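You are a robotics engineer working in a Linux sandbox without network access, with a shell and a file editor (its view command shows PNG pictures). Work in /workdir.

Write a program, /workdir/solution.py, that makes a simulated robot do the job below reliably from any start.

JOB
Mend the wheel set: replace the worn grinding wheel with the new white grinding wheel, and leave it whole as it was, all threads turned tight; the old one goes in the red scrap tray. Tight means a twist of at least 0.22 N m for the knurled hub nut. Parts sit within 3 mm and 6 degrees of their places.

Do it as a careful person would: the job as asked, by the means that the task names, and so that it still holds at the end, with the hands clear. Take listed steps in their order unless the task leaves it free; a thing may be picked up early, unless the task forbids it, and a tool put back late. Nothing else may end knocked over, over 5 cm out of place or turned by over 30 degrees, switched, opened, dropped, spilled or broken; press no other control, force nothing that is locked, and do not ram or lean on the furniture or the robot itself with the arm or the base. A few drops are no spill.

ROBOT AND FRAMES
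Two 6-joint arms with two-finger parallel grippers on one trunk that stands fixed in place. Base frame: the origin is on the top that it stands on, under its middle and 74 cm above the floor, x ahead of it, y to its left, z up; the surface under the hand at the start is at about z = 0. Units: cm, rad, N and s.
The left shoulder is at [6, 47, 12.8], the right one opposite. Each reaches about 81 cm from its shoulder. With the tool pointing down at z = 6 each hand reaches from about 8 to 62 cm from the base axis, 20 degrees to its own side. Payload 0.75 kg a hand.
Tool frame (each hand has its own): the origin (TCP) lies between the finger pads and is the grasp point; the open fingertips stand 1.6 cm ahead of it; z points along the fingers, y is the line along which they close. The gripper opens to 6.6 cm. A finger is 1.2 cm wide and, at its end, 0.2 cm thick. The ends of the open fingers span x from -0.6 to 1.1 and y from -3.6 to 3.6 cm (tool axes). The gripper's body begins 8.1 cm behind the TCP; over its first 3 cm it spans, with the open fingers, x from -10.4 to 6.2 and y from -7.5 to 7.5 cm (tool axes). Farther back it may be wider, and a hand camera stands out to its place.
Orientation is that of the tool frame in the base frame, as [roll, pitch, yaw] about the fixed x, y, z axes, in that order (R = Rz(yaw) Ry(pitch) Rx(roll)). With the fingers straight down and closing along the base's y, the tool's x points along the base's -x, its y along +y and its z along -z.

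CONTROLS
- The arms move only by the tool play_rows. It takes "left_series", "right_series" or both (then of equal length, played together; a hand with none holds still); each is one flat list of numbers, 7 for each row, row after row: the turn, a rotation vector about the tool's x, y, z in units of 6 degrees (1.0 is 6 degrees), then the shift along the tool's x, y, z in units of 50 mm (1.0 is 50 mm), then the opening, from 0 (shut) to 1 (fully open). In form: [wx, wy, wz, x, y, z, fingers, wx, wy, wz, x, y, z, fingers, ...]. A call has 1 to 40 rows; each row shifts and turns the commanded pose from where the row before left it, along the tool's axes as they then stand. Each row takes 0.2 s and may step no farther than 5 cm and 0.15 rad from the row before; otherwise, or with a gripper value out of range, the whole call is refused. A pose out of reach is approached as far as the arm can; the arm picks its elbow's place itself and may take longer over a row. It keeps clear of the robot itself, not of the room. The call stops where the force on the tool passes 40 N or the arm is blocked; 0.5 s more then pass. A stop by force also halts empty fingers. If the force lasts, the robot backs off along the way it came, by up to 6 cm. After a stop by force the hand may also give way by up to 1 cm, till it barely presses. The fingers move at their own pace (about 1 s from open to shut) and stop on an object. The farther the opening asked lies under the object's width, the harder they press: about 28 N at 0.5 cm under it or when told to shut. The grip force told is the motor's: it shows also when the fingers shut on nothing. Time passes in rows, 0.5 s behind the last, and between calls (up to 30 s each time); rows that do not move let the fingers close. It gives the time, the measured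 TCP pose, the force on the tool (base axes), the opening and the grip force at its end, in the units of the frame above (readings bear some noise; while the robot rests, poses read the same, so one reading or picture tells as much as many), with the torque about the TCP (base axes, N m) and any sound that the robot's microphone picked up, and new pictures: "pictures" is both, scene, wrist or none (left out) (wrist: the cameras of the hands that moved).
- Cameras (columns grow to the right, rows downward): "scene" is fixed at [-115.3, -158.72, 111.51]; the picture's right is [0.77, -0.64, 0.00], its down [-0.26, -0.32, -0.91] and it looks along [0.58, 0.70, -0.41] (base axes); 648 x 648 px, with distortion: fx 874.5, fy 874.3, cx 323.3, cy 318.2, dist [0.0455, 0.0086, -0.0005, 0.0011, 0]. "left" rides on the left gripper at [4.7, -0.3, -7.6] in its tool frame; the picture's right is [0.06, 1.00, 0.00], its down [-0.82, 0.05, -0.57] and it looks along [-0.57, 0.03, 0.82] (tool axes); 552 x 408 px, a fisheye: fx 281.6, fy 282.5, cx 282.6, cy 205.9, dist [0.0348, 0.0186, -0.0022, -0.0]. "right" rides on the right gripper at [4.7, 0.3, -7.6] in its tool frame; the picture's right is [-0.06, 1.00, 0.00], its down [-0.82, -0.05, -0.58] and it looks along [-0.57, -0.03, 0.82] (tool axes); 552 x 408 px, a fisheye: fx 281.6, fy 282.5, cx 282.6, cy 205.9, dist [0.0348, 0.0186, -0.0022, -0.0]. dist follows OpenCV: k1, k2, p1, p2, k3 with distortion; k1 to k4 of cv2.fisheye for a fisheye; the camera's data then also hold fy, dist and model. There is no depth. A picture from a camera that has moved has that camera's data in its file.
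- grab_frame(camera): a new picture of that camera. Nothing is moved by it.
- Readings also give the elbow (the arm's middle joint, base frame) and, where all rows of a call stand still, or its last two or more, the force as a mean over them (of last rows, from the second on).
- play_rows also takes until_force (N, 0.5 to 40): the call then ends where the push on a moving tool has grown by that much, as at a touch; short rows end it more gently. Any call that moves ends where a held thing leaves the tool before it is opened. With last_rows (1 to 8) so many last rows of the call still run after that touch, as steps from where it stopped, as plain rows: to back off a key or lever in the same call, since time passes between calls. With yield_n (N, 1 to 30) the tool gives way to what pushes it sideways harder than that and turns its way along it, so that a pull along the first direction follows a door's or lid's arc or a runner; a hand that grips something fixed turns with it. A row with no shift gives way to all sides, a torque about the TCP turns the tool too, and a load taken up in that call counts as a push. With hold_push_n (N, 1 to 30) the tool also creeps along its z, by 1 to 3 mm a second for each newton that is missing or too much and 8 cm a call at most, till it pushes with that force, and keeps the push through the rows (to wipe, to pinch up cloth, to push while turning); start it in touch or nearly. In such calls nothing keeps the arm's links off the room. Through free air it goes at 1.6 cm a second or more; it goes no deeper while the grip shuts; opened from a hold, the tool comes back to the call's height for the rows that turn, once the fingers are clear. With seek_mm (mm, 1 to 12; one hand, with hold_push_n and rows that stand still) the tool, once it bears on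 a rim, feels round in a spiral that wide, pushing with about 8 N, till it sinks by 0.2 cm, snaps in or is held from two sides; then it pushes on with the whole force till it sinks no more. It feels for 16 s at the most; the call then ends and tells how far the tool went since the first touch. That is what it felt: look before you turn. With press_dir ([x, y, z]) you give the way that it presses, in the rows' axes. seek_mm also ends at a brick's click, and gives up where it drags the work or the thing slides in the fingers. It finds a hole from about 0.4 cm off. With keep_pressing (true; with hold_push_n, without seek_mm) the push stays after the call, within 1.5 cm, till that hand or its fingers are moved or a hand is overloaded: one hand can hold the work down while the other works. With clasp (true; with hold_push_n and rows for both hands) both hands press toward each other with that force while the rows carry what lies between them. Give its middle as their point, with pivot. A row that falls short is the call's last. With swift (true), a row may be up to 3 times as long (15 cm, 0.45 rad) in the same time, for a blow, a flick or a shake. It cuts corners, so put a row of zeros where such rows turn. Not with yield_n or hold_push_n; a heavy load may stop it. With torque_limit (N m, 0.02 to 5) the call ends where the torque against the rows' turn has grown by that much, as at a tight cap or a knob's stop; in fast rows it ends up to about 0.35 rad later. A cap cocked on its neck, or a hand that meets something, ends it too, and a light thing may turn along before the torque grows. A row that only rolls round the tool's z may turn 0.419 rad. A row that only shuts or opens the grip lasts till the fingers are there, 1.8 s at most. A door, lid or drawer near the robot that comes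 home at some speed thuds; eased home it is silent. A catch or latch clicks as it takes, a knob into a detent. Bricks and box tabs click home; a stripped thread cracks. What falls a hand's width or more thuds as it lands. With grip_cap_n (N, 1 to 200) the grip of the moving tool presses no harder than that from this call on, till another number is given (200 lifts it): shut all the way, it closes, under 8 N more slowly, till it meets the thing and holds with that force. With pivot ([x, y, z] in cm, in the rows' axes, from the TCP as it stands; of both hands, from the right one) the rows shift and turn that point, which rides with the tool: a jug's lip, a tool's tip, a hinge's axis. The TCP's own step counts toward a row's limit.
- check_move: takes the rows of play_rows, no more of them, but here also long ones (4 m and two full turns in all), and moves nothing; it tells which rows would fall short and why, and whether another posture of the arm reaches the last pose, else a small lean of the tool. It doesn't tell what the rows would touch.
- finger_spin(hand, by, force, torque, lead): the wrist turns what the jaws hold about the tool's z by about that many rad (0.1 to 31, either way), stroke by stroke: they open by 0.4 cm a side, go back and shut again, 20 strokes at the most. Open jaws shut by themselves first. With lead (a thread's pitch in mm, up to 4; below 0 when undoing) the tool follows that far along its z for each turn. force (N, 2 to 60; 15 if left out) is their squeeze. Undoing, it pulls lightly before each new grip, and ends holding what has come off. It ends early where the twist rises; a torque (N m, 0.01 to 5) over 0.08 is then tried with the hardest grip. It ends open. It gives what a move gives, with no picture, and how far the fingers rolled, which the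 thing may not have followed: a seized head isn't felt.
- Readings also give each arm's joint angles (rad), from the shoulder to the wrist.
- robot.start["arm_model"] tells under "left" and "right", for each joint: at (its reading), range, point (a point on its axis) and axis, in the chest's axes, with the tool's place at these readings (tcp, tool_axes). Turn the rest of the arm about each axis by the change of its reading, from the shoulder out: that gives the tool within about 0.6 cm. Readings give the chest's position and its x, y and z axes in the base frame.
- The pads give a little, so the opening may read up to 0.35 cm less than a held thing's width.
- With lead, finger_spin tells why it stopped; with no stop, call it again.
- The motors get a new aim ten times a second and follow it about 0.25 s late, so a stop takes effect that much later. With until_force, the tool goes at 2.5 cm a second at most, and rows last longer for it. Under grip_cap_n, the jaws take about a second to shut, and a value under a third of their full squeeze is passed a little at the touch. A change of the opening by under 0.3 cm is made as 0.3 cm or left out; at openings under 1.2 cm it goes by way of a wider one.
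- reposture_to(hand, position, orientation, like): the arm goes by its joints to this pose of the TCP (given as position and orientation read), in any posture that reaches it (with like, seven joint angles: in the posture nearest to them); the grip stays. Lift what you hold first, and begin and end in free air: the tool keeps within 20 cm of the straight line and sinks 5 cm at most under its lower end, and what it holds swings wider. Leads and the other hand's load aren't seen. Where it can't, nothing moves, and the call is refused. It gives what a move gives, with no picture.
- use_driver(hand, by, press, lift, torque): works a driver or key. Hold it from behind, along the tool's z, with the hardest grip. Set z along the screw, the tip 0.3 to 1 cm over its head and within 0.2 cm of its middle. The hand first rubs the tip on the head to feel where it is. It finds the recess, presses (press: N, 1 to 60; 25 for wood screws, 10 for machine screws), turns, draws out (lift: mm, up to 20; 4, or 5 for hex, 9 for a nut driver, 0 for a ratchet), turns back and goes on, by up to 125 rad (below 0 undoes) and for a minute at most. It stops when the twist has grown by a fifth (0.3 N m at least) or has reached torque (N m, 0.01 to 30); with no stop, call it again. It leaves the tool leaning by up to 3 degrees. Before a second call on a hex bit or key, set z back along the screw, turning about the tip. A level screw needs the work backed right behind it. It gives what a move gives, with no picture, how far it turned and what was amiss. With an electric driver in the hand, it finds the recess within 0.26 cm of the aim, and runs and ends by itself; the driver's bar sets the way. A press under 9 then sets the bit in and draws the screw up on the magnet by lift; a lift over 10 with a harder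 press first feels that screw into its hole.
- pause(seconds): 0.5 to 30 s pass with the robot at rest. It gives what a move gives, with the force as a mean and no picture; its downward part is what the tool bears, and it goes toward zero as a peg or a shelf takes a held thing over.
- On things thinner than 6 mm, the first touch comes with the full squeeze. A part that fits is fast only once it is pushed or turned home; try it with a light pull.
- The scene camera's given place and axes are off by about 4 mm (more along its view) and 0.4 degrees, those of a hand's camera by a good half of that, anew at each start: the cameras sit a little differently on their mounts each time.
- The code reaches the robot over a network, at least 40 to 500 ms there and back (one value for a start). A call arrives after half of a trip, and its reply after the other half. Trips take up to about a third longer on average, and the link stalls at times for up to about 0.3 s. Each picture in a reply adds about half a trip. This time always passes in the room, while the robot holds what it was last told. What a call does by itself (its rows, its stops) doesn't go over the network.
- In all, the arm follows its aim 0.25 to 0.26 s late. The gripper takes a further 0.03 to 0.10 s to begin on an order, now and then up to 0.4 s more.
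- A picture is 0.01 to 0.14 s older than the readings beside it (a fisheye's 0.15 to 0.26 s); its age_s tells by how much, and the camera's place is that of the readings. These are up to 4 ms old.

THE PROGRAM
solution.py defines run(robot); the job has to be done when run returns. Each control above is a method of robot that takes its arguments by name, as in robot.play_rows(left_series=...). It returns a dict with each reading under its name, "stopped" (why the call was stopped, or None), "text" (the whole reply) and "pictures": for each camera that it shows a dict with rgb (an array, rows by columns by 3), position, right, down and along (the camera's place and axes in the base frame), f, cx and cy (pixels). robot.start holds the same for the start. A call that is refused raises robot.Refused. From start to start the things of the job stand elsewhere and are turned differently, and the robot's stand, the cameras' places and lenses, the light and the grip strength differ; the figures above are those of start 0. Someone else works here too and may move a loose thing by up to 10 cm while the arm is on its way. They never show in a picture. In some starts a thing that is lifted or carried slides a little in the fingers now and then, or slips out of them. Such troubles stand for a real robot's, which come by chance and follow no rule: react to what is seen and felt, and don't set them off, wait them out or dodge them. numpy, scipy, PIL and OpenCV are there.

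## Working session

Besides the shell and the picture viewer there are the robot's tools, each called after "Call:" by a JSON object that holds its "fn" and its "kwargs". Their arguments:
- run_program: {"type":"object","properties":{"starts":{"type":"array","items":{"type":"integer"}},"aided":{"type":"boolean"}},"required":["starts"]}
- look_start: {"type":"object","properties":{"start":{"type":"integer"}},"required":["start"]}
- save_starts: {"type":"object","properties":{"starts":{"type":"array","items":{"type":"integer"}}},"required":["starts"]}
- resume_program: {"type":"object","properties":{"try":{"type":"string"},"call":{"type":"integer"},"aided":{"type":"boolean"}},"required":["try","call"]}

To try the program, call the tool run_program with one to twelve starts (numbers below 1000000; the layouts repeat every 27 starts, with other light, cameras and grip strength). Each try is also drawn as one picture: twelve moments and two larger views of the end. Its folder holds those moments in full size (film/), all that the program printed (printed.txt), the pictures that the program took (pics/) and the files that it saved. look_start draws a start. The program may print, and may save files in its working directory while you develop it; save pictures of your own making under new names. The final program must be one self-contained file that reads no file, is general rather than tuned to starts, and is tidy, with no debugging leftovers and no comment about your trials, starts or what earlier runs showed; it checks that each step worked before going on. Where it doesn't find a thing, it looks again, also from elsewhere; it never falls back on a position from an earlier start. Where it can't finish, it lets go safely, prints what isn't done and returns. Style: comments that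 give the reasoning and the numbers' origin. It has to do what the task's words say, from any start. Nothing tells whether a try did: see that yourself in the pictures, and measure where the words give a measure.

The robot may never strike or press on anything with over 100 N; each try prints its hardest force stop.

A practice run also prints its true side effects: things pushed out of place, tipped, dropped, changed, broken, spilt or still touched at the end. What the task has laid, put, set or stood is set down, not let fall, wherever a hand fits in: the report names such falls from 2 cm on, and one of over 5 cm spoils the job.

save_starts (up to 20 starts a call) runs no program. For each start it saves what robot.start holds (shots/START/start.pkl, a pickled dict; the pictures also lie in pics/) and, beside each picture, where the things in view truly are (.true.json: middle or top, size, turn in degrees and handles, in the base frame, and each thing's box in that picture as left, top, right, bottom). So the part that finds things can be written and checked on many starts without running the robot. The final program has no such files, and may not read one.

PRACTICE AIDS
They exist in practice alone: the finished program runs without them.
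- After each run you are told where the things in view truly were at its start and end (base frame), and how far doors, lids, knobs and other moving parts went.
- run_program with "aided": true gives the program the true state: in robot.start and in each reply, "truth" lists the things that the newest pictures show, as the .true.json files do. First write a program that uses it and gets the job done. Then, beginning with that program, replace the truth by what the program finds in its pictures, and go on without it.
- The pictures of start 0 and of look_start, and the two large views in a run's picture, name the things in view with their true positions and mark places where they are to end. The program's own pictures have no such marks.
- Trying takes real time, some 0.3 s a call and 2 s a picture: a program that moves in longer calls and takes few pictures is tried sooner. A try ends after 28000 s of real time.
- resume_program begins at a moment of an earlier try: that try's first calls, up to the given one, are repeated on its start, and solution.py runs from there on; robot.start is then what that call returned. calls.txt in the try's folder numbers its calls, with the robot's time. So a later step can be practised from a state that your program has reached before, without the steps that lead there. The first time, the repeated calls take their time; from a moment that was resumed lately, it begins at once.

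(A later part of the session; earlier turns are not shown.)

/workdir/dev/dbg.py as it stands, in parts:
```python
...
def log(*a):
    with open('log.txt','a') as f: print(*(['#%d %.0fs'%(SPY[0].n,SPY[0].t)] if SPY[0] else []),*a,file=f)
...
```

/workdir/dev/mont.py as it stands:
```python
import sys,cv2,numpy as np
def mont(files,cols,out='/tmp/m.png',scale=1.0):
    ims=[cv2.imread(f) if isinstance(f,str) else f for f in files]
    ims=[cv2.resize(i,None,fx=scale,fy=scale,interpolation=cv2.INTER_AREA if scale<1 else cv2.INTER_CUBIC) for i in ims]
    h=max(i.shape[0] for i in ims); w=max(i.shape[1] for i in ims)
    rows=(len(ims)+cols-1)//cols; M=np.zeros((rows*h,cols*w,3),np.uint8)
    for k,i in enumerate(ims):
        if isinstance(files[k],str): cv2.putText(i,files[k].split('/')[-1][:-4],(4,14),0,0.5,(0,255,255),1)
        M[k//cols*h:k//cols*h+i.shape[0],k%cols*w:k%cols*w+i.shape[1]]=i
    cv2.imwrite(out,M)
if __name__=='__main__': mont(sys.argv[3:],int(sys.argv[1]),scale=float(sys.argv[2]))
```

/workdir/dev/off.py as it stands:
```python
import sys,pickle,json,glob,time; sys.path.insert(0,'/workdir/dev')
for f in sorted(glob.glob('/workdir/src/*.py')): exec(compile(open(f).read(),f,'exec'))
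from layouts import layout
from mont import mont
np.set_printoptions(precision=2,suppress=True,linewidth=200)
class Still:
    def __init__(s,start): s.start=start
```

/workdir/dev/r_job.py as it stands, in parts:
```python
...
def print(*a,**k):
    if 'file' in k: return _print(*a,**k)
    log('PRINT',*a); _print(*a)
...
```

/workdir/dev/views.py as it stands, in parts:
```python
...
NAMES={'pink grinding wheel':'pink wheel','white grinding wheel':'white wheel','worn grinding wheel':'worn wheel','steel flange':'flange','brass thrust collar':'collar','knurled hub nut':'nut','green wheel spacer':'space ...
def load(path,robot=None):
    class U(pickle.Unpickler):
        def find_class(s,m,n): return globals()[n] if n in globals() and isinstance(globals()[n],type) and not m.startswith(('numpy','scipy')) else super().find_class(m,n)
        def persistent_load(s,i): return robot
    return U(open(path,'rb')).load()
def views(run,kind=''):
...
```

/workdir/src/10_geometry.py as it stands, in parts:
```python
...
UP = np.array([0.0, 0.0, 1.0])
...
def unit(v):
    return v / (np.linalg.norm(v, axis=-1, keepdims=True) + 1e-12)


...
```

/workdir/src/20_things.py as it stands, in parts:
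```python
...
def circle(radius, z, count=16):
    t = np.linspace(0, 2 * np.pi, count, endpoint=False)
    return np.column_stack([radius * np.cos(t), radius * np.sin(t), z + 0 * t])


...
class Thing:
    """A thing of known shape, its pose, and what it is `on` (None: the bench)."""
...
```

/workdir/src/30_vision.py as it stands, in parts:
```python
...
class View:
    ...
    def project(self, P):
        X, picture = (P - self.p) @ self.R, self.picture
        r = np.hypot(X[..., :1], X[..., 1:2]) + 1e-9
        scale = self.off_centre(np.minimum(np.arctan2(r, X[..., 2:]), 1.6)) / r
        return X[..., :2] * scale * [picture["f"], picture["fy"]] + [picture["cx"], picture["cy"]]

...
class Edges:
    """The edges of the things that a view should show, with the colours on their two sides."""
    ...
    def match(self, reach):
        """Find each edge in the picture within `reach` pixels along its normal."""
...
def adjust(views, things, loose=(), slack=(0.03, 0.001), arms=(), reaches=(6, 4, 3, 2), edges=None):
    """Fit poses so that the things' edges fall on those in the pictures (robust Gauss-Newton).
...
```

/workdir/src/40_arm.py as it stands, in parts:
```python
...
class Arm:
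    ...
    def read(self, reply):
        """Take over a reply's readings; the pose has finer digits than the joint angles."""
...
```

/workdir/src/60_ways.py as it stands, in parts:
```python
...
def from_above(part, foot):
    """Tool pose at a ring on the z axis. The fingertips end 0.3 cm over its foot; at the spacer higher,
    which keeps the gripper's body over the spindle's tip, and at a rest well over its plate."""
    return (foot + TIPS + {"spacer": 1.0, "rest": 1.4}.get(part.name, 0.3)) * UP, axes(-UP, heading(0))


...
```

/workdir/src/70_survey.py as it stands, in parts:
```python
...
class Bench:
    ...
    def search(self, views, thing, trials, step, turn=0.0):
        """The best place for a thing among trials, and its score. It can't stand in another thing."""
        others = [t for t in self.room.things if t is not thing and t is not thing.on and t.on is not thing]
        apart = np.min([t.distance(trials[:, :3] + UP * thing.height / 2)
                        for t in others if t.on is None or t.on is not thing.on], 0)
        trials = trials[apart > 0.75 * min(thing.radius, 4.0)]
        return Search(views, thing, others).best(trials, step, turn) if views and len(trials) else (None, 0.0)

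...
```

```bash
cd /workdir; sed -n 40,115p runs/037_start105/log.txt | cut -c1-240; sed -n 327,337p runs/037_start105/log.txt | cut -c1-240; cat dev/views.py; ls runs/037_start105/v0*jpg; python3 dev/mont.py 3 0.8 runs/037_start105/v0[3-8]*.jpg
```

```text
#112 231s PICK collar left bearing 30 roll 0 clear 2.5 [ 1.42  0.31  1.24  0.03  1.61 -1.19]
#116 240s    check_move  ['every row is in reach']
#118 243s   ease left True z 15.81 lag [ 0.    0.06 -0.05] gap 6.6 
#119 244s   ease left True z 15.51 lag [0.01 0.   0.01] gap 6.6 
#121 247s   ease left True z 16.69 lag [-0.01 -0.03  0.01] gap 4.42 true [ 0.   0.  15.6] tilt 0
#122 250s    play_rows stopped in row 9 (left hand): the held thing left the tool; the commanded pose is now the measured one []
#122 250s   ease left False z 19.97 lag [0. 0. 0.] gap 0.0 true [-0.1  0.1 15. ] tilt 13
#125 254s PRINT Trying again, since the collar is not in the fingers.
#126 254s LOCATE collar [12.2   2.57 18.07] err [ 0.11 -0.17  3.82] tilt 0.3/13 true [11.9, 2.6, 15.0]
#134 264s   search collar 2 [15.12 11.    0.    0.  ] 0.12
#134 264s   search collar 2 [12.08  2.68 13.6   0.  ] 0.75
#134 264s   search collar 2 [15.41 -2.45  8.2   0.  ] 0.16
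#134 264s   search collar 2 None 0.0
#134 264s   search collar 2 [ 7.83  2.82 12.    0.  ] 0.41
#134 264s   search collar 2 None 0.0
#134 264s   search collar 2 None 0.0
#134 264s   search collar 2 [14.92 14.66  0.4   0.  ] 0.12
#134 264s   search collar 2 None 0.0
#134 264s   search collar 2 None 0.0
#134 264s   search collar 2 None 0.0
#134 264s   search collar 2 None 0.0
#134 264s   on rim False collar [11.97  2.71 13.6 ] err [-0.11 -0.04 -0.65] tilt 0.0/13 true [11.9, 2.6, 15.0]
#134 264s LOCATED collar [11.97  2.71 13.6 ] err [-0.11 -0.04 -0.65] tilt 0.0/13 true [11.9, 2.6, 15.0] hub
#134 264s PICK collar left bearing 60 roll 0 clear 2.5 [ 1.42  0.3   1.25  0.03  1.61 -0.66]
#138 272s    check_move  ['every row is in reach']
#140 275s   ease left True z 15.77 lag [ 0.01  0.09 -0.09] gap 6.6 
#141 276s   ease left True z 15.48 lag [ 0.01  0.05 -0.02] gap 6.6 
#143 280s   ease left True z 16.41 lag [ 0.14 -0.04 -0.27] gap 4.49 true [-0.1  0.1 16. ] tilt 13
#144 282s   ease left True z 20.40 lag [0.04 0.01 0.15] gap 4.49 true [-0.2  0.1 19.9] tilt 13
#145 282s    check_move  ['every row is in reach']
#148 287s   grip [-0.12  0.1   1.21] [  5.57 -11.56 -55.84] collar [28.09  6.47  7.01] err [ 0.02 -0.04  0.04] tilt 12.7/13 true [27.8, 6.5, 7.7] slack [ 0.  0. -0.]
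#148 287s LOWER collar [28.18  6.65  0.  ] bearing 60 clear 2.4 [ 1.06  0.42  1.47  0.03  1.27 -1.03]
#149 287s       TRUTH brass thrust collar [27.8  6.4  7.8] -> [27.9  6.4  2.2] 2
#150 289s       TRUTH brass thrust collar [27.9  6.4  2.2] -> [27.9  6.4  1.6] 2
#150 291s   nudge [-0.06 -0.07  0.84]
#151 292s   ease left False z 2.12 lag [-0.06 -0.07  0.83] gap 4.49 true [15.9  3.9  1.6] tilt 2
#152 296s   ease left True z 7.69 lag [-0.07 -0.1  -0.02] gap 4.49 true [15.9  3.9  7.2] tilt 2
#155 298s   grip [-0.11  0.11  1.2 ] [  5.11 -10.82 -56.03] collar [28.11  6.59  6.47] err [0.03 0.03 0.02] tilt 0.9/2 true [27.9, 6.4, 7.2] slack [ 0.  0. -0.]
#156 298s       TRUTH brass thrust collar [27.9  6.4  7.2] -> [27.9  6.5  2. ] 2
#157 301s       TRUTH brass thrust collar [27.9  6.5  2. ] -> [27.9  6.4  1.6] 2
#157 302s   nudge [-0.05 -0.03  0.83]
#158 303s   ease left False z 2.11 lag [-0.04 -0.02  0.82] gap 4.49 true [15.9  3.9  1.6] tilt 3
#159 308s   ease left True z 7.69 lag [-0.05 -0.09 -0.02] gap 4.49 true [15.9  3.9  7.2] tilt 2
#162 310s   grip [-0.12  0.1   1.21] [  5.31 -11.04 -55.97] collar [28.15  6.52  6.52] err [-0.04 -0.02 -0.03] tilt 0.4/2 true [28.0, 6.4, 7.3] slack [0. 0. 0.]
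#163 310s       TRUTH brass thrust collar [27.9  6.4  7.2] -> [27.9  6.4  2.1] 2
#164 312s       TRUTH brass thrust collar [27.9  6.4  2.1] -> [28.   6.4  1.6] 2
#164 314s   nudge [-0.04 -0.03  0.84]
#165 315s   ease left False z 2.13 lag [-0.03 -0.04  0.83] gap 4.49 true [16.   3.9  1.6] tilt 2
#166 319s   ease left True z 7.75 lag [-0.01 -0.08  0.04] gap 4.49 true [16.   3.9  7.3] tilt 2
#169 322s   grip [-0.12  0.1   1.21] [  5.32 -10.98 -55.98] collar [28.22  6.49  6.82] err [ 0.03  0.04 -0.03] tilt 0.2/2 true [28.0, 6.3, 7.6] slack [ 0.  0. -0.]
#169 322s PRINT Trying again, since the collar does not go down to its seat.
#170 322s    check_move  ['every row is in reach']
#173 328s   grip [-0.1   0.11  1.18] [  5.   -10.69 -56.07] collar [28.02  6.59  7.15] err [0.06 0.03 0.09] tilt 11.9/13 true [27.9, 6.5, 7.8] slack [ 0.   -0.   -0.01]
#173 328s LOWER collar [28.18  6.65  0.  ] bearing 330 clear 2.1 [ 1.06  0.42  1.47  0.03  1.27 -2.6 ]
#174 328s       TRUTH brass thrust collar [27.9  6.5  7.8] -> [28.1  6.5  2.1] 2
#175 330s       TRUTH brass thrust collar [28.1  6.5  2.1] -> [28.2  6.5  1.6] 2
#175 332s   nudge [0.2  0.05 0.86]
#176 333s   ease left False z 2.12 lag [0.2  0.04 0.86] gap 4.49 true [16.2  4.   1.6] tilt 2
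#177 337s   ease left True z 7.74 lag [-0.08 -0.21  0.06] gap 4.49 true [15.9  3.8  7.2] tilt 2
#180 340s   grip [-0.11  0.1   1.2 ] [  4.93  -9.78 -56.24] collar [28.09  6.44  6.58] err [ 0.   -0.01  0.03] tilt 0.7/2 true [27.9, 6.3, 7.3] slack [ 0. -0. -0.]
#181 340s       TRUTH brass thrust collar [27.9  6.3  7.2] -> [27.9  6.5  2.1] 2
#182 342s       TRUTH brass thrust collar [27.9  6.5  2.1] -> [28.1  6.5  1.6] 2
#182 344s   nudge [ 0.08 -0.01  0.8 ]
#183 345s   ease left False z 2.06 lag [ 0.17 -0.1   0.77] gap 4.49 true [16.1  3.8  1.6] tilt 2
#184 349s   ease left True z 7.56 lag [ 0.05 -0.02 -0.15] gap 4.49 true [16.   4.   7.1] tilt 2
#187 352s   grip [-0.12  0.11  1.2 ] [  5.06  -9.95 -56.2 ] collar [28.23  6.6   6.42] err [-0.05 -0.04  0.07] tilt 0.6/2 true [28.1, 6.5, 7.1] slack [ 0. -0. -0.]
#188 352s       TRUTH brass thrust collar [28.   6.5  7.1] -> [28.2  6.6  2.1] 2
#189 354s       TRUTH brass thrust collar [28.2  6.6  2.1] -> [28.1  6.5  1.6] 2
#189 356s   nudge [0.15 0.05 0.79]
#190 357s   ease left False z 2.08 lag [ 0.22 -0.13  0.8 ] gap 4.49 true [16.2  3.8  1.6] tilt 1
#191 361s   ease left True z 7.60 lag [ 0.   -0.15 -0.1 ] gap 4.49 true [16.   3.8  7.1] tilt 2
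#194 364s   grip [-0.1   0.11  1.19] [  4.72  -9.98 -56.22] collar [28.19  6.54  6.48] err [0.   0.   0.03] tilt 0.3/2 true [28.0, 6.4, 7.2] slack [ 0. -0. -0.]
#194 364s PRINT Trying again, since the collar does not go down to its seat.
#195 364s    check_move  ['every row is in reach']
#198 373s   grip [-0.1   0.11  1.19] [  4.63 -10.38 -56.16] collar [28.24  6.66  7.  ] err [0.04 0.02 0.03] tilt 11.3/12 true [27.9, 6.4, 7.7] slack [-0.  0. -0.]
#198 373s LOWER collar [28.18  6.65  0.  ] bearing 150 clear 2.1 [1.06 0.42 1.47 0.03 1.27 0.54]
#456 795s PICK worn wheel left bearing 135 roll 180 clear 1.5 [ 2.12 -0.1   2.27 -1.38  1.22  0.54]
#461 805s    check_move  ['every row is in reach']
#464 812s   ease left True z 8.02 lag [ 0.08  0.14 -0.07] gap 2.79 
#465 815s   ease left True z 7.72 lag [ 0.04  0.05 -0.01] gap 2.79 
#467 818s   ease left True z 8.88 lag [-0.   -0.03 -0.04] gap 1.27 true [0.  0.  8.7] tilt 1
#468 820s   nudge [-0.02 -0.01 -1.37]
#468 820s   ease left False z 9.89 lag [-0.02 -0.01 -1.37] gap 1.38 true [0.  0.  9.4] tilt 5
#469 823s   nudge [-0.03 -0.02  0.47]
#470 824s   ease left True z 8.12 lag [-0.05 -0.04  0.39] gap 1.29 true [0.  0.  7.7] tilt 3
#473 832s PRINT Trying again, since the worn wheel did not come up.
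#474 832s LOCATE worn wheel [12.2   2.62  6.9 ] err [ 0.01 -0.03 -0.05] tilt 0.0/0 true [12.0, 2.5, 7.6]
exec(open('/workdir/dev/off.py').read())
import os,types,traceback
NAMES={'pink grinding wheel':'pink wheel','white grinding wheel':'white wheel','worn grinding wheel':'worn wheel','steel flange':'flange','brass thrust collar':'collar','knurled hub nut':'nut','green wheel spacer':'spacer','wheel rest':'rest','red scrap tray':'tray','leaflet':'leaflet'}
def load(path,robot=None):
    class U(pickle.Unpickler):
        def find_class(s,m,n): return globals()[n] if n in globals() and isinstance(globals()[n],type) and not m.startswith(('numpy','scipy')) else super().find_class(m,n)
        def persistent_load(s,i): return robot
    return U(open(path,'rb')).load()
def views(run,kind=''):
    (job,shift),_=load(sorted(glob.glob(run+'/s??.pkl'))[0])
    for f in sorted(glob.glob(run+'/v*_%s*.jpg'%kind)):
        pic,q,side,gap,things,truth=pickle.load(open(f.split('_'+f.split('_')[-1])[0]+'.pkl','rb'))
        arm=[a for a in job.arms if a.side==side][0]; arm.q=q; arm.gap=gap
        T=[Thing(n,p,R) for n,p,R in things]; tag=f.split('_')[-1][:-4]
        th=min([t for t in T if tag.endswith(t.name.replace(' ',''))],key=lambda t:np.linalg.norm(t.p-job.rest.p)); job.room.things=T; job.hub=[t for t in T if t.name=='hub'][0]
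        for t in T:
            if t is not job.hub and np.linalg.norm((t.p-job.hub.p)[:2])<0.6 and t.p[2]<16: t.on=job.hub
            for r in T:
                if t.is_wheel and r.name=='rest' and np.linalg.norm((t.p-r.p)[:2])<1.5 and t.p[2]<4: t.on=r
                if t.is_wheel and r.name=='tray' and np.linalg.norm((t.p-r.p)[:2])<6 and t.p[2]<2: t.on=r
        ts=[t for t in truth if NAMES.get(t['name'])==th.name]
        true=min([np.array(t['centre'])+shift for t in ts],key=lambda c:np.linalg.norm(c-th.p))-th.R[:,2]*(th.height/2 if th.name!='rest' else 2.3) if ts else None
        yield f,job,View(pic,arm,job.room),th,true
runs/037_start105/v01_gripnut.jpg
runs/037_start105/v02_refindnut.jpg
runs/037_start105/v03_rimcollar.jpg
runs/037_start105/v04_rimcollar.jpg
runs/037_start105/v05_gripcollar.jpg
runs/037_start105/v06_gripcollar.jpg
runs/037_start105/v07_gripcollar.jpg
runs/037_start105/v08_gripcollar.jpg
runs/037_start105/v09_gripcollar.jpg
```

```bash
cd /workdir; cat > /tmp/g.py <<'E'
import re,glob,numpy as np,collections
D=collections.defaultdict(list)
for f in sorted(glob.glob('/workdir/runs/03[1267]_start*/log.txt')):
    for l in open(f):
        m=re.search(r'grip \[(.*?)\] \[(.*?)\] (\w+( wheel)?) \[(.*?)\] err \[(.*?)\] tilt ([\d.]+)/(\d+)',l)
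        if m:
            ih=np.array(m[1].split(),float); e=np.array(m[6].split(),float); D[m[3]].append(np.r_[ih,e,float(m[7]),float(m[8])])
            if np.abs(e).max()>0.2 and 'wheel' not in m[3]: print(f[14:27],l[:170].strip())
np.set_printoptions(precision=2,suppress=True)
for k,v in D.items():
    v=np.array(v); print(k,len(v),'median',np.median(v,0),'std',v.std(0))
E
python3 /tmp/g.py
```

```text
031_start10/l #147 302s   grip [-0.19  0.08  1.78] [ -0.   -0.  -57.3] flange [ 32.62 -28.08   6.43] err [ 0.18 -0.21  0.13] tilt 0.2/0 true [32.9, -27.6, 7.1] slack [ 0.1  -0.13 -0.02
031_start15/l #102 176s   grip [-0.21  0.    2.07] [  6.95   0.21 -56.87] nut [27.57 -3.78  6.1 ] err [ 0.01  0.07 -0.21] tilt 6.7/0 true [27.0, -3.7, 7.3] slack [-0.  0.  0.]
031_start15/l #403 619s   grip [-0.25  0.01  2.35] [  0.    0.  -57.3] nut [13.73  2.37 17.7 ] err [ 0.33  0.02 -0.4 ] tilt 0.5/1 true [12.9, 2.4, 19.1] slack [ 0.05  0.02 -0.02]
031_start19/l #277 570s   grip [-0.12  0.02  2.62] [ -0.   -0.  -57.3] spacer [ -9.61 -33.36   6.4 ] err [-0.21  0.1  -0.15] tilt 0.3/0 true [-9.7, -33.5, 7.8] slack [-0.   -0.03 -0.02
031_start19/l #299 607s   grip [-0.12 -0.    2.62] [ -0.   -0.  -57.3] spacer [ -9.66 -33.33   6.42] err [-0.26  0.12 -0.13] tilt 0.1/0 true [-9.7, -33.5, 7.8] slack [ 0.02 -0.03 -0.02
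031_start3/lo #408 682s   grip [-0.46 -0.02  2.27] [ -0.    0.  -57.3] nut [11.74  2.61 17.74] err [-0.49  0.03 -0.46] tilt 0.4/0 true [12.1, 2.6, 19.2] slack [-0.06  0.05 -0.06]
031_start4/lo #127 207s   grip [-0.15 -0.01  2.15] [ -0.    0.  -57.3] collar [23.14 -9.9   6.05] err [ 0.03 -0.23 -0.1 ] tilt 0.1/1 true [22.9, -9.5, 6.9] slack [-0.03 -0.04 -0.05]
031_start4/lo #195 302s   grip [ 0.07 -0.    2.66] [ -0.    0.  -57.3] spacer [ -0.8  -13.68   6.45] err [-0.21 -0.    0.  ] tilt 0.1/0 true [-0.8, -13.5, 7.7] slack [-0.03 -0.06 -0.06
031_start7/lo #442 734s   grip [-0.19  0.02  2.07] [  0.    0.  -57.3] nut [18.23  7.52 17.68] err [ 0.03 -0.15 -0.22] tilt 0.7/1 true [18.0, 7.5, 18.9] slack [ 0.   -0.03 -0.01]
032_start11/l #362 597s   grip [-0.26 -0.    2.33] [  0.    0.  -57.3] flange [18.19  7.79 17.53] err [ 0.33  0.08 -0.47] tilt 0.4/0 true [17.9, 7.5, 18.8] slack [ 0.01 -0.01 -0.07]
032_start11/l #418 678s   grip [-0.08 -0.02  1.46] [  0.    0.  -57.3] nut [17.84  7.57 18.43] err [-0.03  0.06  0.23] tilt 0.5/0 true [17.9, 7.3, 19.2] slack [-0.02 -0.05 -0.03]
032_start12/l #231 348s   grip [-0.11 -0.01  2.4 ] [ -0.    0.  -57.3] spacer [  5.11 -10.46   5.73] err [ 0.22 -0.18  0.08] tilt 0.8/1 true [5.7, -10.4, 6.9] slack [-0.02 -0.02  0.01]
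032_start13/l #165 299s   grip [-0.05 -0.    1.98] [  0.    0.  -57.3] nut [29.3   2.45  6.16] err [ 0.11 -0.05 -0.24] tilt 0.4/0 true [28.9, 2.7, 7.4] slack [ 0.03 -0.02 -0.02]
032_start16/l #147 242s   grip [-0.25 -0.02  2.3 ] [ -0.    0.  -57.3] flange [34.15  9.76  5.72] err [ 0.07  0.17 -0.28] tilt 0.7/3 true [34.2, 9.7, 6.8] slack [ 0.06 -0.   -0.04]
032_start16/l #410 656s   grip [-0.26  0.03  2.21] [  0.   -0.  -57.3] nut [17.91  7.03 17.74] err [ 0.02 -0.26 -0.36] tilt 0.5/1 true [18.0, 7.4, 19.1] slack [-0.02 -0.07 -0.05]
032_start17/l #412 726s   grip [-0.23  0.08  2.02] [  0.    0.  -57.3] nut [11.88  2.35 17.99] err [ 0.15 -0.05 -0.21] tilt 0.5/1 true [11.9, 2.4, 19.2] slack [ 0.05  0.01 -0.03]
032_start18/l #347 562s   grip [-0.19 -0.08  2.23] [  0.   -0.  -57.3] flange [13.8   2.5  17.61] err [ 0.17  0.09 -0.39] tilt 0.4/0 true [13.0, 2.4, 18.8] slack [ 0.03 -0.03 -0.03]
032_start20/l #104 190s   grip [-0.1   0.05  1.92] [  0.    0.  -57.3] nut [32.26  1.67  6.18] err [ 0.22  0.13 -0.12] tilt 0.0/0 true [31.9, 1.3, 7.3] slack [ 0.04  0.04 -0.03]
032_start20/l #145 239s   grip [-0.11  0.04  1.75] [  0.   -0.  -57.3] flange [28.1  35.92  6.53] err [-0.23  0.18 -0.07] tilt 0.3/0 true [28.2, 35.5, 7.4] slack [ 0.04  0.06 -0.07]
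032_start20/l #191 310s   grip [0.08 0.07 2.48] [ -0.   -0.  -57.3] spacer [28.11 35.85  8.02] err [-0.22  0.11 -0.03] tilt 0.2/0 true [28.2, 35.5, 9.3] slack [ 0.05  0.03 -0.  ]
032_start21/l #108 223s   grip [-0.04  0.06  2.12] [  0.   -0.  -57.3] nut [25.94  8.94  6.13] err [ 0.05  0.21 -0.07] tilt 0.7/0 true [25.9, 8.7, 7.2] slack [0.02 0.01 0.01]
032_start22/l #106 215s   grip [-0.28 -0.02  2.2 ] [  0.    0.  -57.3] nut [-5.69 14.37  5.94] err [-0.28 -0.17 -0.16] tilt 0.6/0 true [-5.8, 14.5, 7.1] slack [-0.1  -0.01 -0.05]
032_start22/l #294 535s   grip [-0.78  0.01  2.51] [ 24.92  -0.   -51.59] spacer [ -9.55 -23.48   6.62] err [ 0.26 -0.21 -0.03] tilt 0.2/179 true [-10.2, -23.3, 7.9] slack [-0.01 -0.01
032_start23/l #429 738s   grip [-0.09  0.05  2.08] [ -0.   -0.  -57.3] nut [12.89  2.76 17.88] err [-0.06  0.01 -0.22] tilt 0.2/0 true [12.9, 2.5, 19.1] slack [-0.02 -0.03 -0.01]
036_start24/l #103 196s   grip [-0.09  0.03  2.2 ] [  0.    0.  -57.3] nut [ 12.37 -13.24   6.08] err [ 0.05 -0.08 -0.22] tilt 0.4/0 true [12.1, -13.3, 7.3] slack [ 0.    0.01 -0.04]
036_start24/l #396 661s   grip [ 0.03 -0.1   2.07] [  0.    0.  -57.3] nut [12.36  2.57 18.13] err [-0.08  0.02 -0.27] tilt 0.3/0 true [12.2, 2.4, 19.4] slack [-0.01  0.05 -0.01]
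036_start25/l #105 199s   grip [-0.12  0.05  2.33] [ -0.    0.  -57.3] nut [ 12.1  -13.57   5.82] err [ 0.15 -0.07 -0.28] tilt 0.4/1 true [12.0, -13.6, 7.1] slack [0.03 0.01 0.01]
036_start28/l #104 218s   grip [-0.24 -0.    2.14] [  0.   -0.  -57.3] nut [26.22 -3.43  6.09] err [ 0.13 -0.11 -0.21] tilt 0.1/0 true [26.1, -3.5, 7.3] slack [ 0.   -0.02 -0.07]
036_start32/l #126 222s   grip [-0.2   0.01  1.93] [ -0.   -0.  -57.3] collar [33.85  9.83  6.33] err [ 0.14  0.22 -0.12] tilt 0.4/0 true [33.9, 9.6, 7.2] slack [ 0.03  0.03 -0.  ]
036_start32/l #406 664s   grip [ 0.02 -0.06  2.07] [  0.    0.  -57.3] nut [17.78  7.56 17.77] err [ 0.17 -0.06 -0.23] tilt 0.6/1 true [17.8, 7.6, 19.0] slack [-0.04 -0.07 -0.  ]
036_start36/l #402 784s   grip [-0.23 -0.06  2.22] [  0.    0.  -57.3] nut [18.78  2.49 17.85] err [ 0.17  0.09 -0.25] tilt 0.4/0 true [18.0, 2.4, 19.1] slack [ 0.03 -0.03 -0.03]
036_start46/l #410 673s   grip [-0.04  0.02  2.1 ] [  0.    0.  -57.3] nut [12.3   2.76 17.94] err [-0.11  0.01 -0.26] tilt 0.2/0 true [12.2, 2.8, 19.2] slack [-0.03 -0.05 -0.03]
036_start49/l #157 259s   grip [ 0.01 -0.05  2.06] [  0.    0.  -57.3] flange [ -5.86 -25.5    6.34] err [ 0.23 -0.21 -0.16] tilt 0.5/1 true [-6.4, -25.4, 7.3] slack [-0.13  0.07 -0.01
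036_start49/l #386 620s   grip [-0.15 -0.01  2.15] [  0.   -0.  -57.3] flange [12.4   2.45 17.98] err [-0.02 -0.06 -0.22] tilt 0.4/1 true [12.1, 2.4, 19.0] slack [ 0.03  0.07 -0.03]
037_start100/ #101 226s   grip [-0.13  0.04  1.97] [  0.    0.  -57.3] nut [-8.22 10.44  5.98] err [-0.03  0.21 -0.12] tilt 0.4/0 true [-8.3, 10.3, 7.1] slack [-0.08 -0.02 -0.03]
037_start100/ #327 647s   grip [-0.12  0.08  2.66] [ -0.   -0.  -57.3] spacer [ -9.9  -33.45   6.35] err [-0.22  0.13 -0.1 ] tilt 0.3/0 true [-9.8, -33.5, 7.7] slack [-0.03 -0.02 -0.04
037_start100/ #492 961s   grip [-0.14  0.    2.1 ] [ -0.    0.  -57.3] nut [12.    2.53 17.99] err [-0.1   0.01 -0.21] tilt 0.3/0 true [12.0, 2.6, 19.2] slack [-0.04 -0.02 -0.03]
037_start101/ #103 196s   grip [-0.13  0.09  2.01] [  0.   -0.  -57.3] nut [32.46  1.65  6.29] err [ 0.24  0.1  -0.11] tilt 0.2/0 true [32.1, 1.3, 7.4] slack [ 0.04  0.02 -0.03]
037_start101/ #193 328s   grip [0.01 0.04 2.4 ] [ -0.   -0.  -57.3] spacer [27.93 35.76  8.06] err [-0.27  0.11 -0.09] tilt 0.4/0 true [28.1, 35.4, 9.4] slack [0.02 0.02 0.03]
037_start103/ #129 258s   grip [-0.01 -0.01  1.85] [ -0.   -0.  -57.3] collar [-5.52 14.59  6.4 ] err [-0.21 -0.15  0.05] tilt 0.2/0 true [-5.7, 14.7, 7.1] slack [-0.01 -0.   -0.  ]
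037_start103/ #150 289s   grip [ 0.07 -0.02  1.85] [  0.   -0.  -57.3] flange [-5.66 22.61  6.52] err [-0.35 -0.13  0.02] tilt 0.1/0 true [-5.7, 22.7, 7.3] slack [-0.02 -0.01 -0.03]
037_start103/ #202 381s   grip [-0.03  0.01  2.58] [ -0.   -0.  -57.3] spacer [ -9.74 -21.5    6.49] err [ 0.17 -0.24 -0.06] tilt 0.1/0 true [-10.3, -21.3, 7.8] slack [-0.06 -0.03 -0.
037_start103/ #426 784s   grip [-0.38 -0.06  2.36] [  0.   -0.  -57.3] nut [12.02  2.65 17.57] err [-0.37  0.01 -0.53] tilt 0.1/0 true [12.0, 2.6, 19.1] slack [-0.03 -0.01 -0.02]
037_start104/ #421 792s   grip [-0.03 -0.    1.99] [  0.    0.  -57.3] nut [12.89  2.89 17.72] err [-0.1   0.03 -0.28] tilt 0.6/0 true [13.0, 2.6, 19.0] slack [ 0.04 -0.03  0.  ]
037_start105/ #106 223s   grip [-0.05  0.04  1.94] [ -0.    0.  -57.3] nut [ 12.48 -13.44   6.27] err [ 0.1  -0.08 -0.23] tilt 0.5/0 true [12.2, -13.5, 7.5] slack [ 0.04 -0.01 -0.01]
037_start105/ #376 662s   grip [-0.14  0.07  0.96] [  0.    0.  -57.3] collar [28.1   6.9   6.37] err [0.21 0.06 0.02] tilt 0.3/8 true [27.7, 6.7, 7.1] slack [ 0.03 -0.01 -0.03]
037_start106/ #102 194s   grip [-0.1   0.01  2.14] [  0.    0.  -57.3] nut [-6.1  10.57  5.98] err [-0.16 -0.04 -0.22] tilt 0.4/0 true [-5.9, 10.5, 7.2] slack [-0.01  0.   -0.01]
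037_start106/ #333 546s   grip [-0.43  0.01  2.64] [  7.83   0.99 -56.75] flange [11.68  2.33 17.37] err [-0.2  -0.2  -0.53] tilt 7.9/0 true [12.0, 2.5, 18.7] slack [ 0.  0. -0.]
037_start106/ #390 625s   grip [-0.12 -0.04  2.07] [  0.    0.  -57.3] nut [11.89  2.64 18.07] err [-0.07  0.04 -0.23] tilt 0.2/0 true [12.0, 2.5, 19.3] slack [-0.04  0.01  0.  ]
037_start109/ #111 252s   grip [-0.13  0.04  2.15] [  0.   -0.  -57.3] nut [26.13 -3.34  6.05] err [ 0.14 -0.06 -0.25] tilt 0.3/0 true [26.0, -3.4, 7.3] slack [ 0.02 -0.05 -0.01]
037_start109/ #410 836s   grip [-0.24  0.04  1.94] [  0.    0.  -57.3] nut [11.99  2.48 18.05] err [ 0.   -0.13 -0.25] tilt 0.2/0 true [12.0, 2.5, 19.3] slack [ 0.03  0.03 -0.04]
037_start111/ #460 856s   grip [-0.11 -0.06  1.97] [  0.    0.  -57.3] nut [11.99  2.66 17.98] err [-0.09  0.01 -0.22] tilt 0.4/0 true [12.0, 2.7, 19.2] slack [-0.02  0.04 -0.04]
nut 95 median [-0.1   0.01  2.05  0.06 -0.03 -0.15  0.4   0.  ] std [0.09 0.05 0.16 0.12 0.09 0.13 1.83 0.47]
collar 130 median [-0.09  0.02  1.81  0.02  0.    0.    0.2   0.  ] std [0.08 0.05 0.36 0.07 0.07 0.06 2.38 3.  ]
flange 95 median [-0.04  0.01  1.85  0.01 -0.02 -0.02  0.3   0.  ] std [0.1  0.04 0.16 0.09 0.09 0.11 1.56 0.86]
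pink wheel 94 median [ 0.    0.56  6.24  0.   -0.02  0.04  7.45  7.5 ] std [0.11 0.6  0.38 0.08 0.09 0.06 6.91 7.  ]
spacer 100 median [-0.04  0.    2.53 -0.02  0.    0.01  0.2   0.  ] std [ 0.11  0.04  0.12  0.1   0.08  0.07  0.13 25.04]
worn wheel 51 median [ 0.   -0.62  5.75 -0.06  0.01  0.17 27.9  28.  ] std [0.11 0.53 0.13 0.16 0.1  0.1  0.84 0.4 ]
white wheel 47 median [ 0.03 -0.55  6.37 -0.01 -0.01  0.08  0.5   1.  ] std [0.12 0.59 0.1  0.05 0.06 0.06 0.29 0.5 ]
```

```bash
cd /workdir; cat > dev/t_g2.py <<'E'
exec(open('/workdir/dev/views.py').read())
out=[]
for run,tag in [('037_start103','v34'),('031_start3',None),('032_start11','flange'),('037_start106','flange'),('032_start16',None),('036_start24',None)]:
    L=[(f,job,v,part,true) for f,job,v,part,true in views('/workdir/runs/'+run,'grip'+('flange' if tag=='flange' else 'nut'))]
    f,job,v,part,true=L[-1]
    im=np.clip(255*(v.picture['rgb']/255.)**0.55,0,255).astype(np.uint8)[:,:,::-1]; k=3
    im=cv2.resize(im,None,fx=k,fy=k,interpolation=cv2.INTER_CUBIC)
    for p,col in ((part.p,(0,0,255)),(true,(0,255,0))):
        t=Thing(part.name,p); e=Edges(v,[t],6)
        for u,w in e.uv: cv2.circle(im,(int((u+.5)*k),int((w+.5)*k)),1,col,-1)
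    out.append(im[70*k:280*k,180*k:390*k])
cv2.imwrite('/tmp/m.png',np.vstack([np.hstack(out[:3]),np.hstack(out[3:])]))
E
export OMP_NUM_THREADS=1 OPENBLAS_NUM_THREADS=1; python3 dev/t_g2.py
```

```text
(no output)
```

View /tmp/m.png

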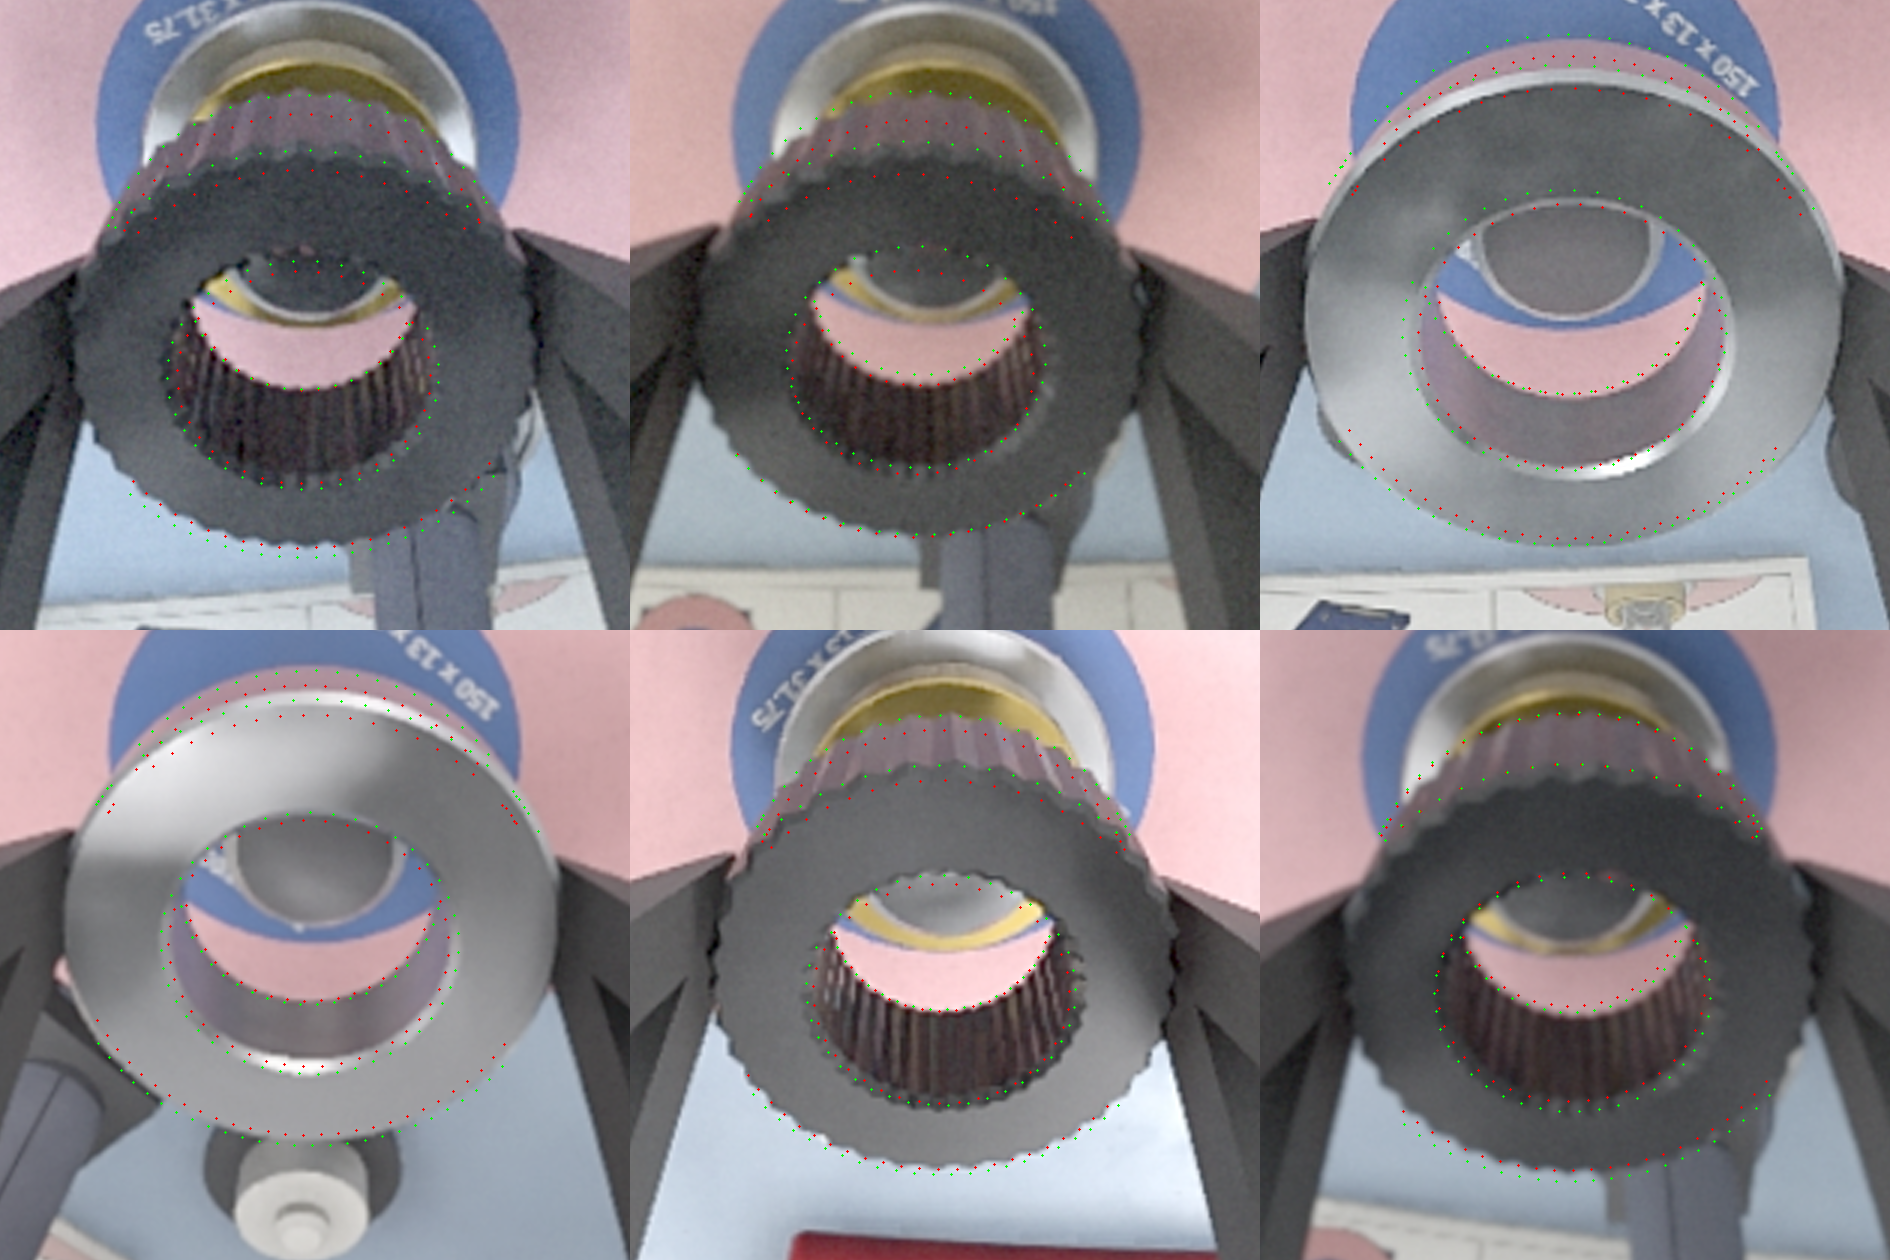

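```bash
cd /workdir; cat > dev/t_g3.py <<'E'
exec(open('/workdir/dev/views.py').read())
# build a data set of ring grips
data=[]
for run in sorted(glob.glob('/workdir/runs/03[1267]_start*')):
    try:
      for f,job,v,part,true in views(run,'grip'):
        if part.is_wheel or true is None or part.name=='rest': continue
        truth=pickle.load(open(f.split('_grip')[0]+'.pkl','rb'))[5]; tt=[x for x in truth if NAMES.get(x['name'])==part.name][0]
        p,R=v.arm.pose; c=true+part.R[:,2]*part.height/2
        hp,hR=from_above(part,0); m=(-hp+UP*part.height/2)@hR
        d=(c-p)@R-m
        data.append((f,part.name,d,tt['tilt'],np.degrees(np.arccos(-R[2,2]))))
        if np.abs(d).max()>0.25 or tt['tilt']>4: print(f[14:],d,tt['tilt'],'hand tilt %.0f'%data[-1][4],'est',(part.p+part.R[:,2]*part.height/2-p)@R-m)
    except Exception as e: print(run,repr(e))
for n in ('nut','collar','flange','spacer'):
    d=np.array([x[2] for x in data if x[1]==n and x[3]<5 and x[4]<5]); print(n,len(d),np.median(d,0),1.48*np.median(np.abs(d-np.median(d,0)),0))
E
export OMP_NUM_THREADS=1 OPENBLAS_NUM_THREADS=1; time python3 dev/t_g3.py 2>&1 | grep -v "037_start105.*collar" | cut -c1-170
```

```text
031_start1/v28_gripcollar.jpg [-0.01  0.08  0.29] 4 hand tilt 0 est [-0.02  0.08  0.45]
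031_start15/v26_gripflange.jpg [ 0.05  0.02 -0.  ] 6 hand tilt 6 est [0.06 0.02 0.19]
031_start19/v22_gripspacer.jpg [ 0.01 -0.26 -0.11] 0 hand tilt 0 est [-0.12 -0.    0.02]
031_start2/v31_gripcollar.jpg [ 0.01  0.06 -0.36] 0 hand tilt 0 est [-0.07  0.04 -0.21]
/workdir/runs/031_start5 IndexError('list index out of range')
031_start7/v36_gripcollar.jpg [-0.01  0.01 -0.27] 1 hand tilt 0 est [-0.01 -0.01 -0.23]
032_start11/v30_gripcollar.jpg [ 0.01  0.05 -0.27] 0 hand tilt 0 est [ 0.03 -0.01 -0.25]
032_start18/v10_gripspacer.jpg [ 0.   -0.09  0.38] 0 hand tilt 0 est [0.11 0.05 0.37]
032_start20/v05_gripflange.jpg [-0.29 -0.18 -0.22] 0 hand tilt 0 est [-0.11  0.04 -0.15]
032_start20/v10_gripspacer.jpg [-0.03  0.29 -0.16] 0 hand tilt 0 est [ 0.08  0.07 -0.12]
032_start22/v23_gripspacer.jpg [-0.4  -0.26 -0.08] 179 hand tilt 26 est [-0.24  0.01  0.03]
032_start22/v32_gripspacer.jpg [ 0.01 -0.02  0.13] 179 hand tilt 0 est [-0.   -0.    0.13]
032_start22/v41_gripcollar.jpg [-0.04  0.   -0.27] 0 hand tilt 0 est [-0.07  0.   -0.2 ]
036_start32/v28_gripflange.jpg [-0.28 -0.06  0.18] 1 hand tilt 0 est [-0.25  0.01  0.18]
036_start33/v28_gripflange.jpg [-0.27  0.09 -0.14] 1 hand tilt 0 est [-0.27  0.05 -0.13]
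036_start36/v19_gripspacer.jpg [-0.08 -0.12  0.41] 0 hand tilt 0 est [-0.04 -0.06  0.33]
036_start36/v25_gripflange.jpg [0.01 0.   0.29] 4 hand tilt 0 est [-0.02  0.02  0.42]
036_start39/v19_gripspacer.jpg [-0.25  0.11  0.01] 1 hand tilt 0 est [-0.27  0.06 -0.01]
036_start49/v05_gripflange.jpg [ 0.31  0.01 -0.  ] 1 hand tilt 1 est [ 0.01 -0.05  0.16]
036_start49/v12_gripspacer.jpg [0.29 0.2  0.05] 0 hand tilt 0 est [ 0.16  0.01 -0.1 ]
037_start100/v10_gripspacer.jpg [-0.   -0.19 -0.32] 1 hand tilt 0 est [-0.01  0.01 -0.21]
037_start101/v05_gripflange.jpg [-0.24 -0.09 -0.28] 0 hand tilt 0 est [-0.08  0.07 -0.09]
037_start101/v10_gripspacer.jpg [-0.16  0.27 -0.29] 0 hand tilt 0 est [ 0.01  0.04 -0.2 ]
037_start103/v05_gripflange.jpg [-0.17  0.27 -0.03] 0 hand tilt 0 est [ 0.07 -0.02 -0.05]
037_start104/v10_gripspacer.jpg [0.09 0.09 0.37] 1 hand tilt 0 est [ 0.01 -0.    0.35]
037_start104/v19_gripspacer.jpg [-0.09 -0.01 -0.32] 0 hand tilt 0 est [-0.14 -0.01 -0.29]
nut 95 [-0.02 -0.01 -0.01] [0.09 0.07 0.11]
collar 93 [ 0.01 -0.   -0.06] [0.07 0.05 0.1 ]
flange 94 [ 0.   -0.01 -0.05] [0.09 0.06 0.11]
spacer 98 [-0.02 -0.02 -0.08] [0.09 0.07 0.09]
real	0m17.357s
user	0m15.509s
sys	0m0.339s
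```

```bash
cd /workdir; cat > dev/t_g4.py <<'E'
exec(open('/workdir/dev/views.py').read())
import copy
data=[]
for run in sorted(glob.glob('/workdir/runs/03[1267]_start*')):
    try:
      for f,job,v,part,true in views(run,'grip'):
        if part.is_wheel or true is None or part.name=='rest': continue
        truth=pickle.load(open(f.split('_grip')[0]+'.pkl','rb'))[5]; tt=[x for x in truth if NAMES.get(x['name'])==part.name][0]
        v.arm=copy.copy(v.arm); v.arm.reply=None; v.rgb=v.rgb.astype(np.float16)
        v.picture={k:(x if k!='rgb' else None) for k,x in v.picture.items()}
        data.append((f[14:],v,part,true+part.R[:,2]*part.height/2,tt['tilt'],job.room.things))
    except Exception as e: print(run,repr(e))
pickle.dump(data,open('/tmp/grips.pkl','wb')); print(len(data))
E
export OMP_NUM_THREADS=1 OPENBLAS_NUM_THREADS=1; time python3 dev/t_g4.py; ls -la /tmp/grips.pkl; free -m
cat > dev/t_g5.py <<'E'
exec(open('/workdir/dev/views.py').read())
data=load('/tmp/grips.pkl')
import collections
S=collections.defaultdict(list)
for f,v,part,c,tilt,things in data:
    if tilt>1: continue
    v.rgb=v.rgb.astype(np.float32)
    t=Thing(part.name,c-UP*part.height/2)
    # lateral (image plane) fit only: keep the range to the camera
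    r0=np.linalg.norm(c-v.p)
    adjust([v],[t],[([t],[0.1,0.1,0.002,0,0,0])],slack=(1e-5,1e-6),reaches=(6,4,3))
    e=Edges(v,[t]); e.match(5)
    miss=((e.target-e.uv)*e.normal).sum(1)
    rad=np.hypot(*e.own[:,:2].T); out=unit(e.own*[1,1,0])
    g=((v.project(e.P+0.01*out)-e.uv)*e.normal).sum(1)/0.01
    near=(out@unit((v.p-t.p)*[1,1,0]))>0
    for key,sel in {(o,z,n):((rad>2)==o)&(np.abs(e.own[:,2]-z*part.height)<0.01)&(near==n) for o in (1,0) for z in (1,0) for n in (1,0)}.items():
        sel=sel&(e.score>0.12)
        if sel.sum()>4: S[part.name,key].append((np.median((miss/g)[sel]),e.score[sel].mean(),sel.sum()))
    v.rgb=None
for k in sorted(S): a=np.array(S[k]); print(k,len(a),np.median(a,0),np.percentile(a[:,0],[10,90]))
E
time python3 dev/t_g5.py
```

```text
/workdir/runs/031_start5 IndexError('list index out of range')
420
-rw-r--r-- 1 agent agent 664375202 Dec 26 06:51 /tmp/grips.pkl
               total        used        free      shared  buff/cache   available
Mem:            3984         611        1877          13        1740        3373
Swap:              0           0           0
('collar', (0, 0, 0)) 92 [-0.02  0.39 35.  ] [-0.03 -0.01]
('collar', (0, 1, 0)) 92 [-0.07  0.8  31.  ] [-0.14  0.02]
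('collar', (0, 1, 1)) 92 [-0.07  0.64 24.  ] [-0.09 -0.04]
('collar', (1, 0, 1)) 92 [-0.    0.42 30.5 ] [-0.04  0.02]
('collar', (1, 1, 0)) 86 [-0.    0.68 29.  ] [-0.02  0.02]
('collar', (1, 1, 1)) 92 [ 0.02  0.46 23.  ] [-0.    0.06]
('flange', (0, 0, 0)) 92 [-0.    0.42 35.  ] [-0.02  0.02]
('flange', (0, 1, 0)) 92 [-0.08  0.87 35.  ] [-0.12  0.03]
('flange', (0, 1, 1)) 92 [-0.05  0.52 33.  ] [-0.09  0.  ]
('flange', (1, 0, 1)) 83 [-0.    0.43 32.  ] [-0.03  0.03]
('flange', (1, 1, 0)) 92 [-0.01  0.47 40.  ] [-0.04  0.04]
('flange', (1, 1, 1)) 92 [ 0.    0.62 32.  ] [-0.06  0.04]
('nut', (0, 0, 0)) 95 [ 0.07  0.74 26.  ] [0.01 0.11]
('nut', (0, 1, 0)) 95 [ 0.01  0.92 29.  ] [-0.08  0.1 ]
('nut', (0, 1, 1)) 95 [-0.    0.79 28.  ] [-0.04  0.03]
('nut', (1, 0, 1)) 95 [-0.03  0.8  32.  ] [-0.07  0.  ]
('nut', (1, 1, 0)) 95 [-0.06  0.95 34.  ] [-0.12  0.  ]
('nut', (1, 1, 1)) 95 [-0.02  0.33 24.  ] [-0.06  0.01]
('spacer', (0, 0, 0)) 97 [-0.03  0.71 31.  ] [-0.05 -0.01]
('spacer', (0, 1, 0)) 97 [-0.03  0.87 33.  ] [-0.12  0.02]
('spacer', (0, 1, 1)) 97 [-0.05  0.71 32.  ] [-0.08 -0.01]
('spacer', (1, 0, 1)) 97 [ 0.01  0.5  31.  ] [-0.02  0.04]
('spacer', (1, 1, 0)) 96 [ 0.    0.77 39.  ] [-0.04  0.04]
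('spacer', (1, 1, 1)) 97 [-0.    0.41 28.  ] [-0.04  0.02]
real	0m17.836s
user	0m15.484s
sys	0m2.126s

real	0m8.145s
user	0m7.741s
sys	0m0.363s
```

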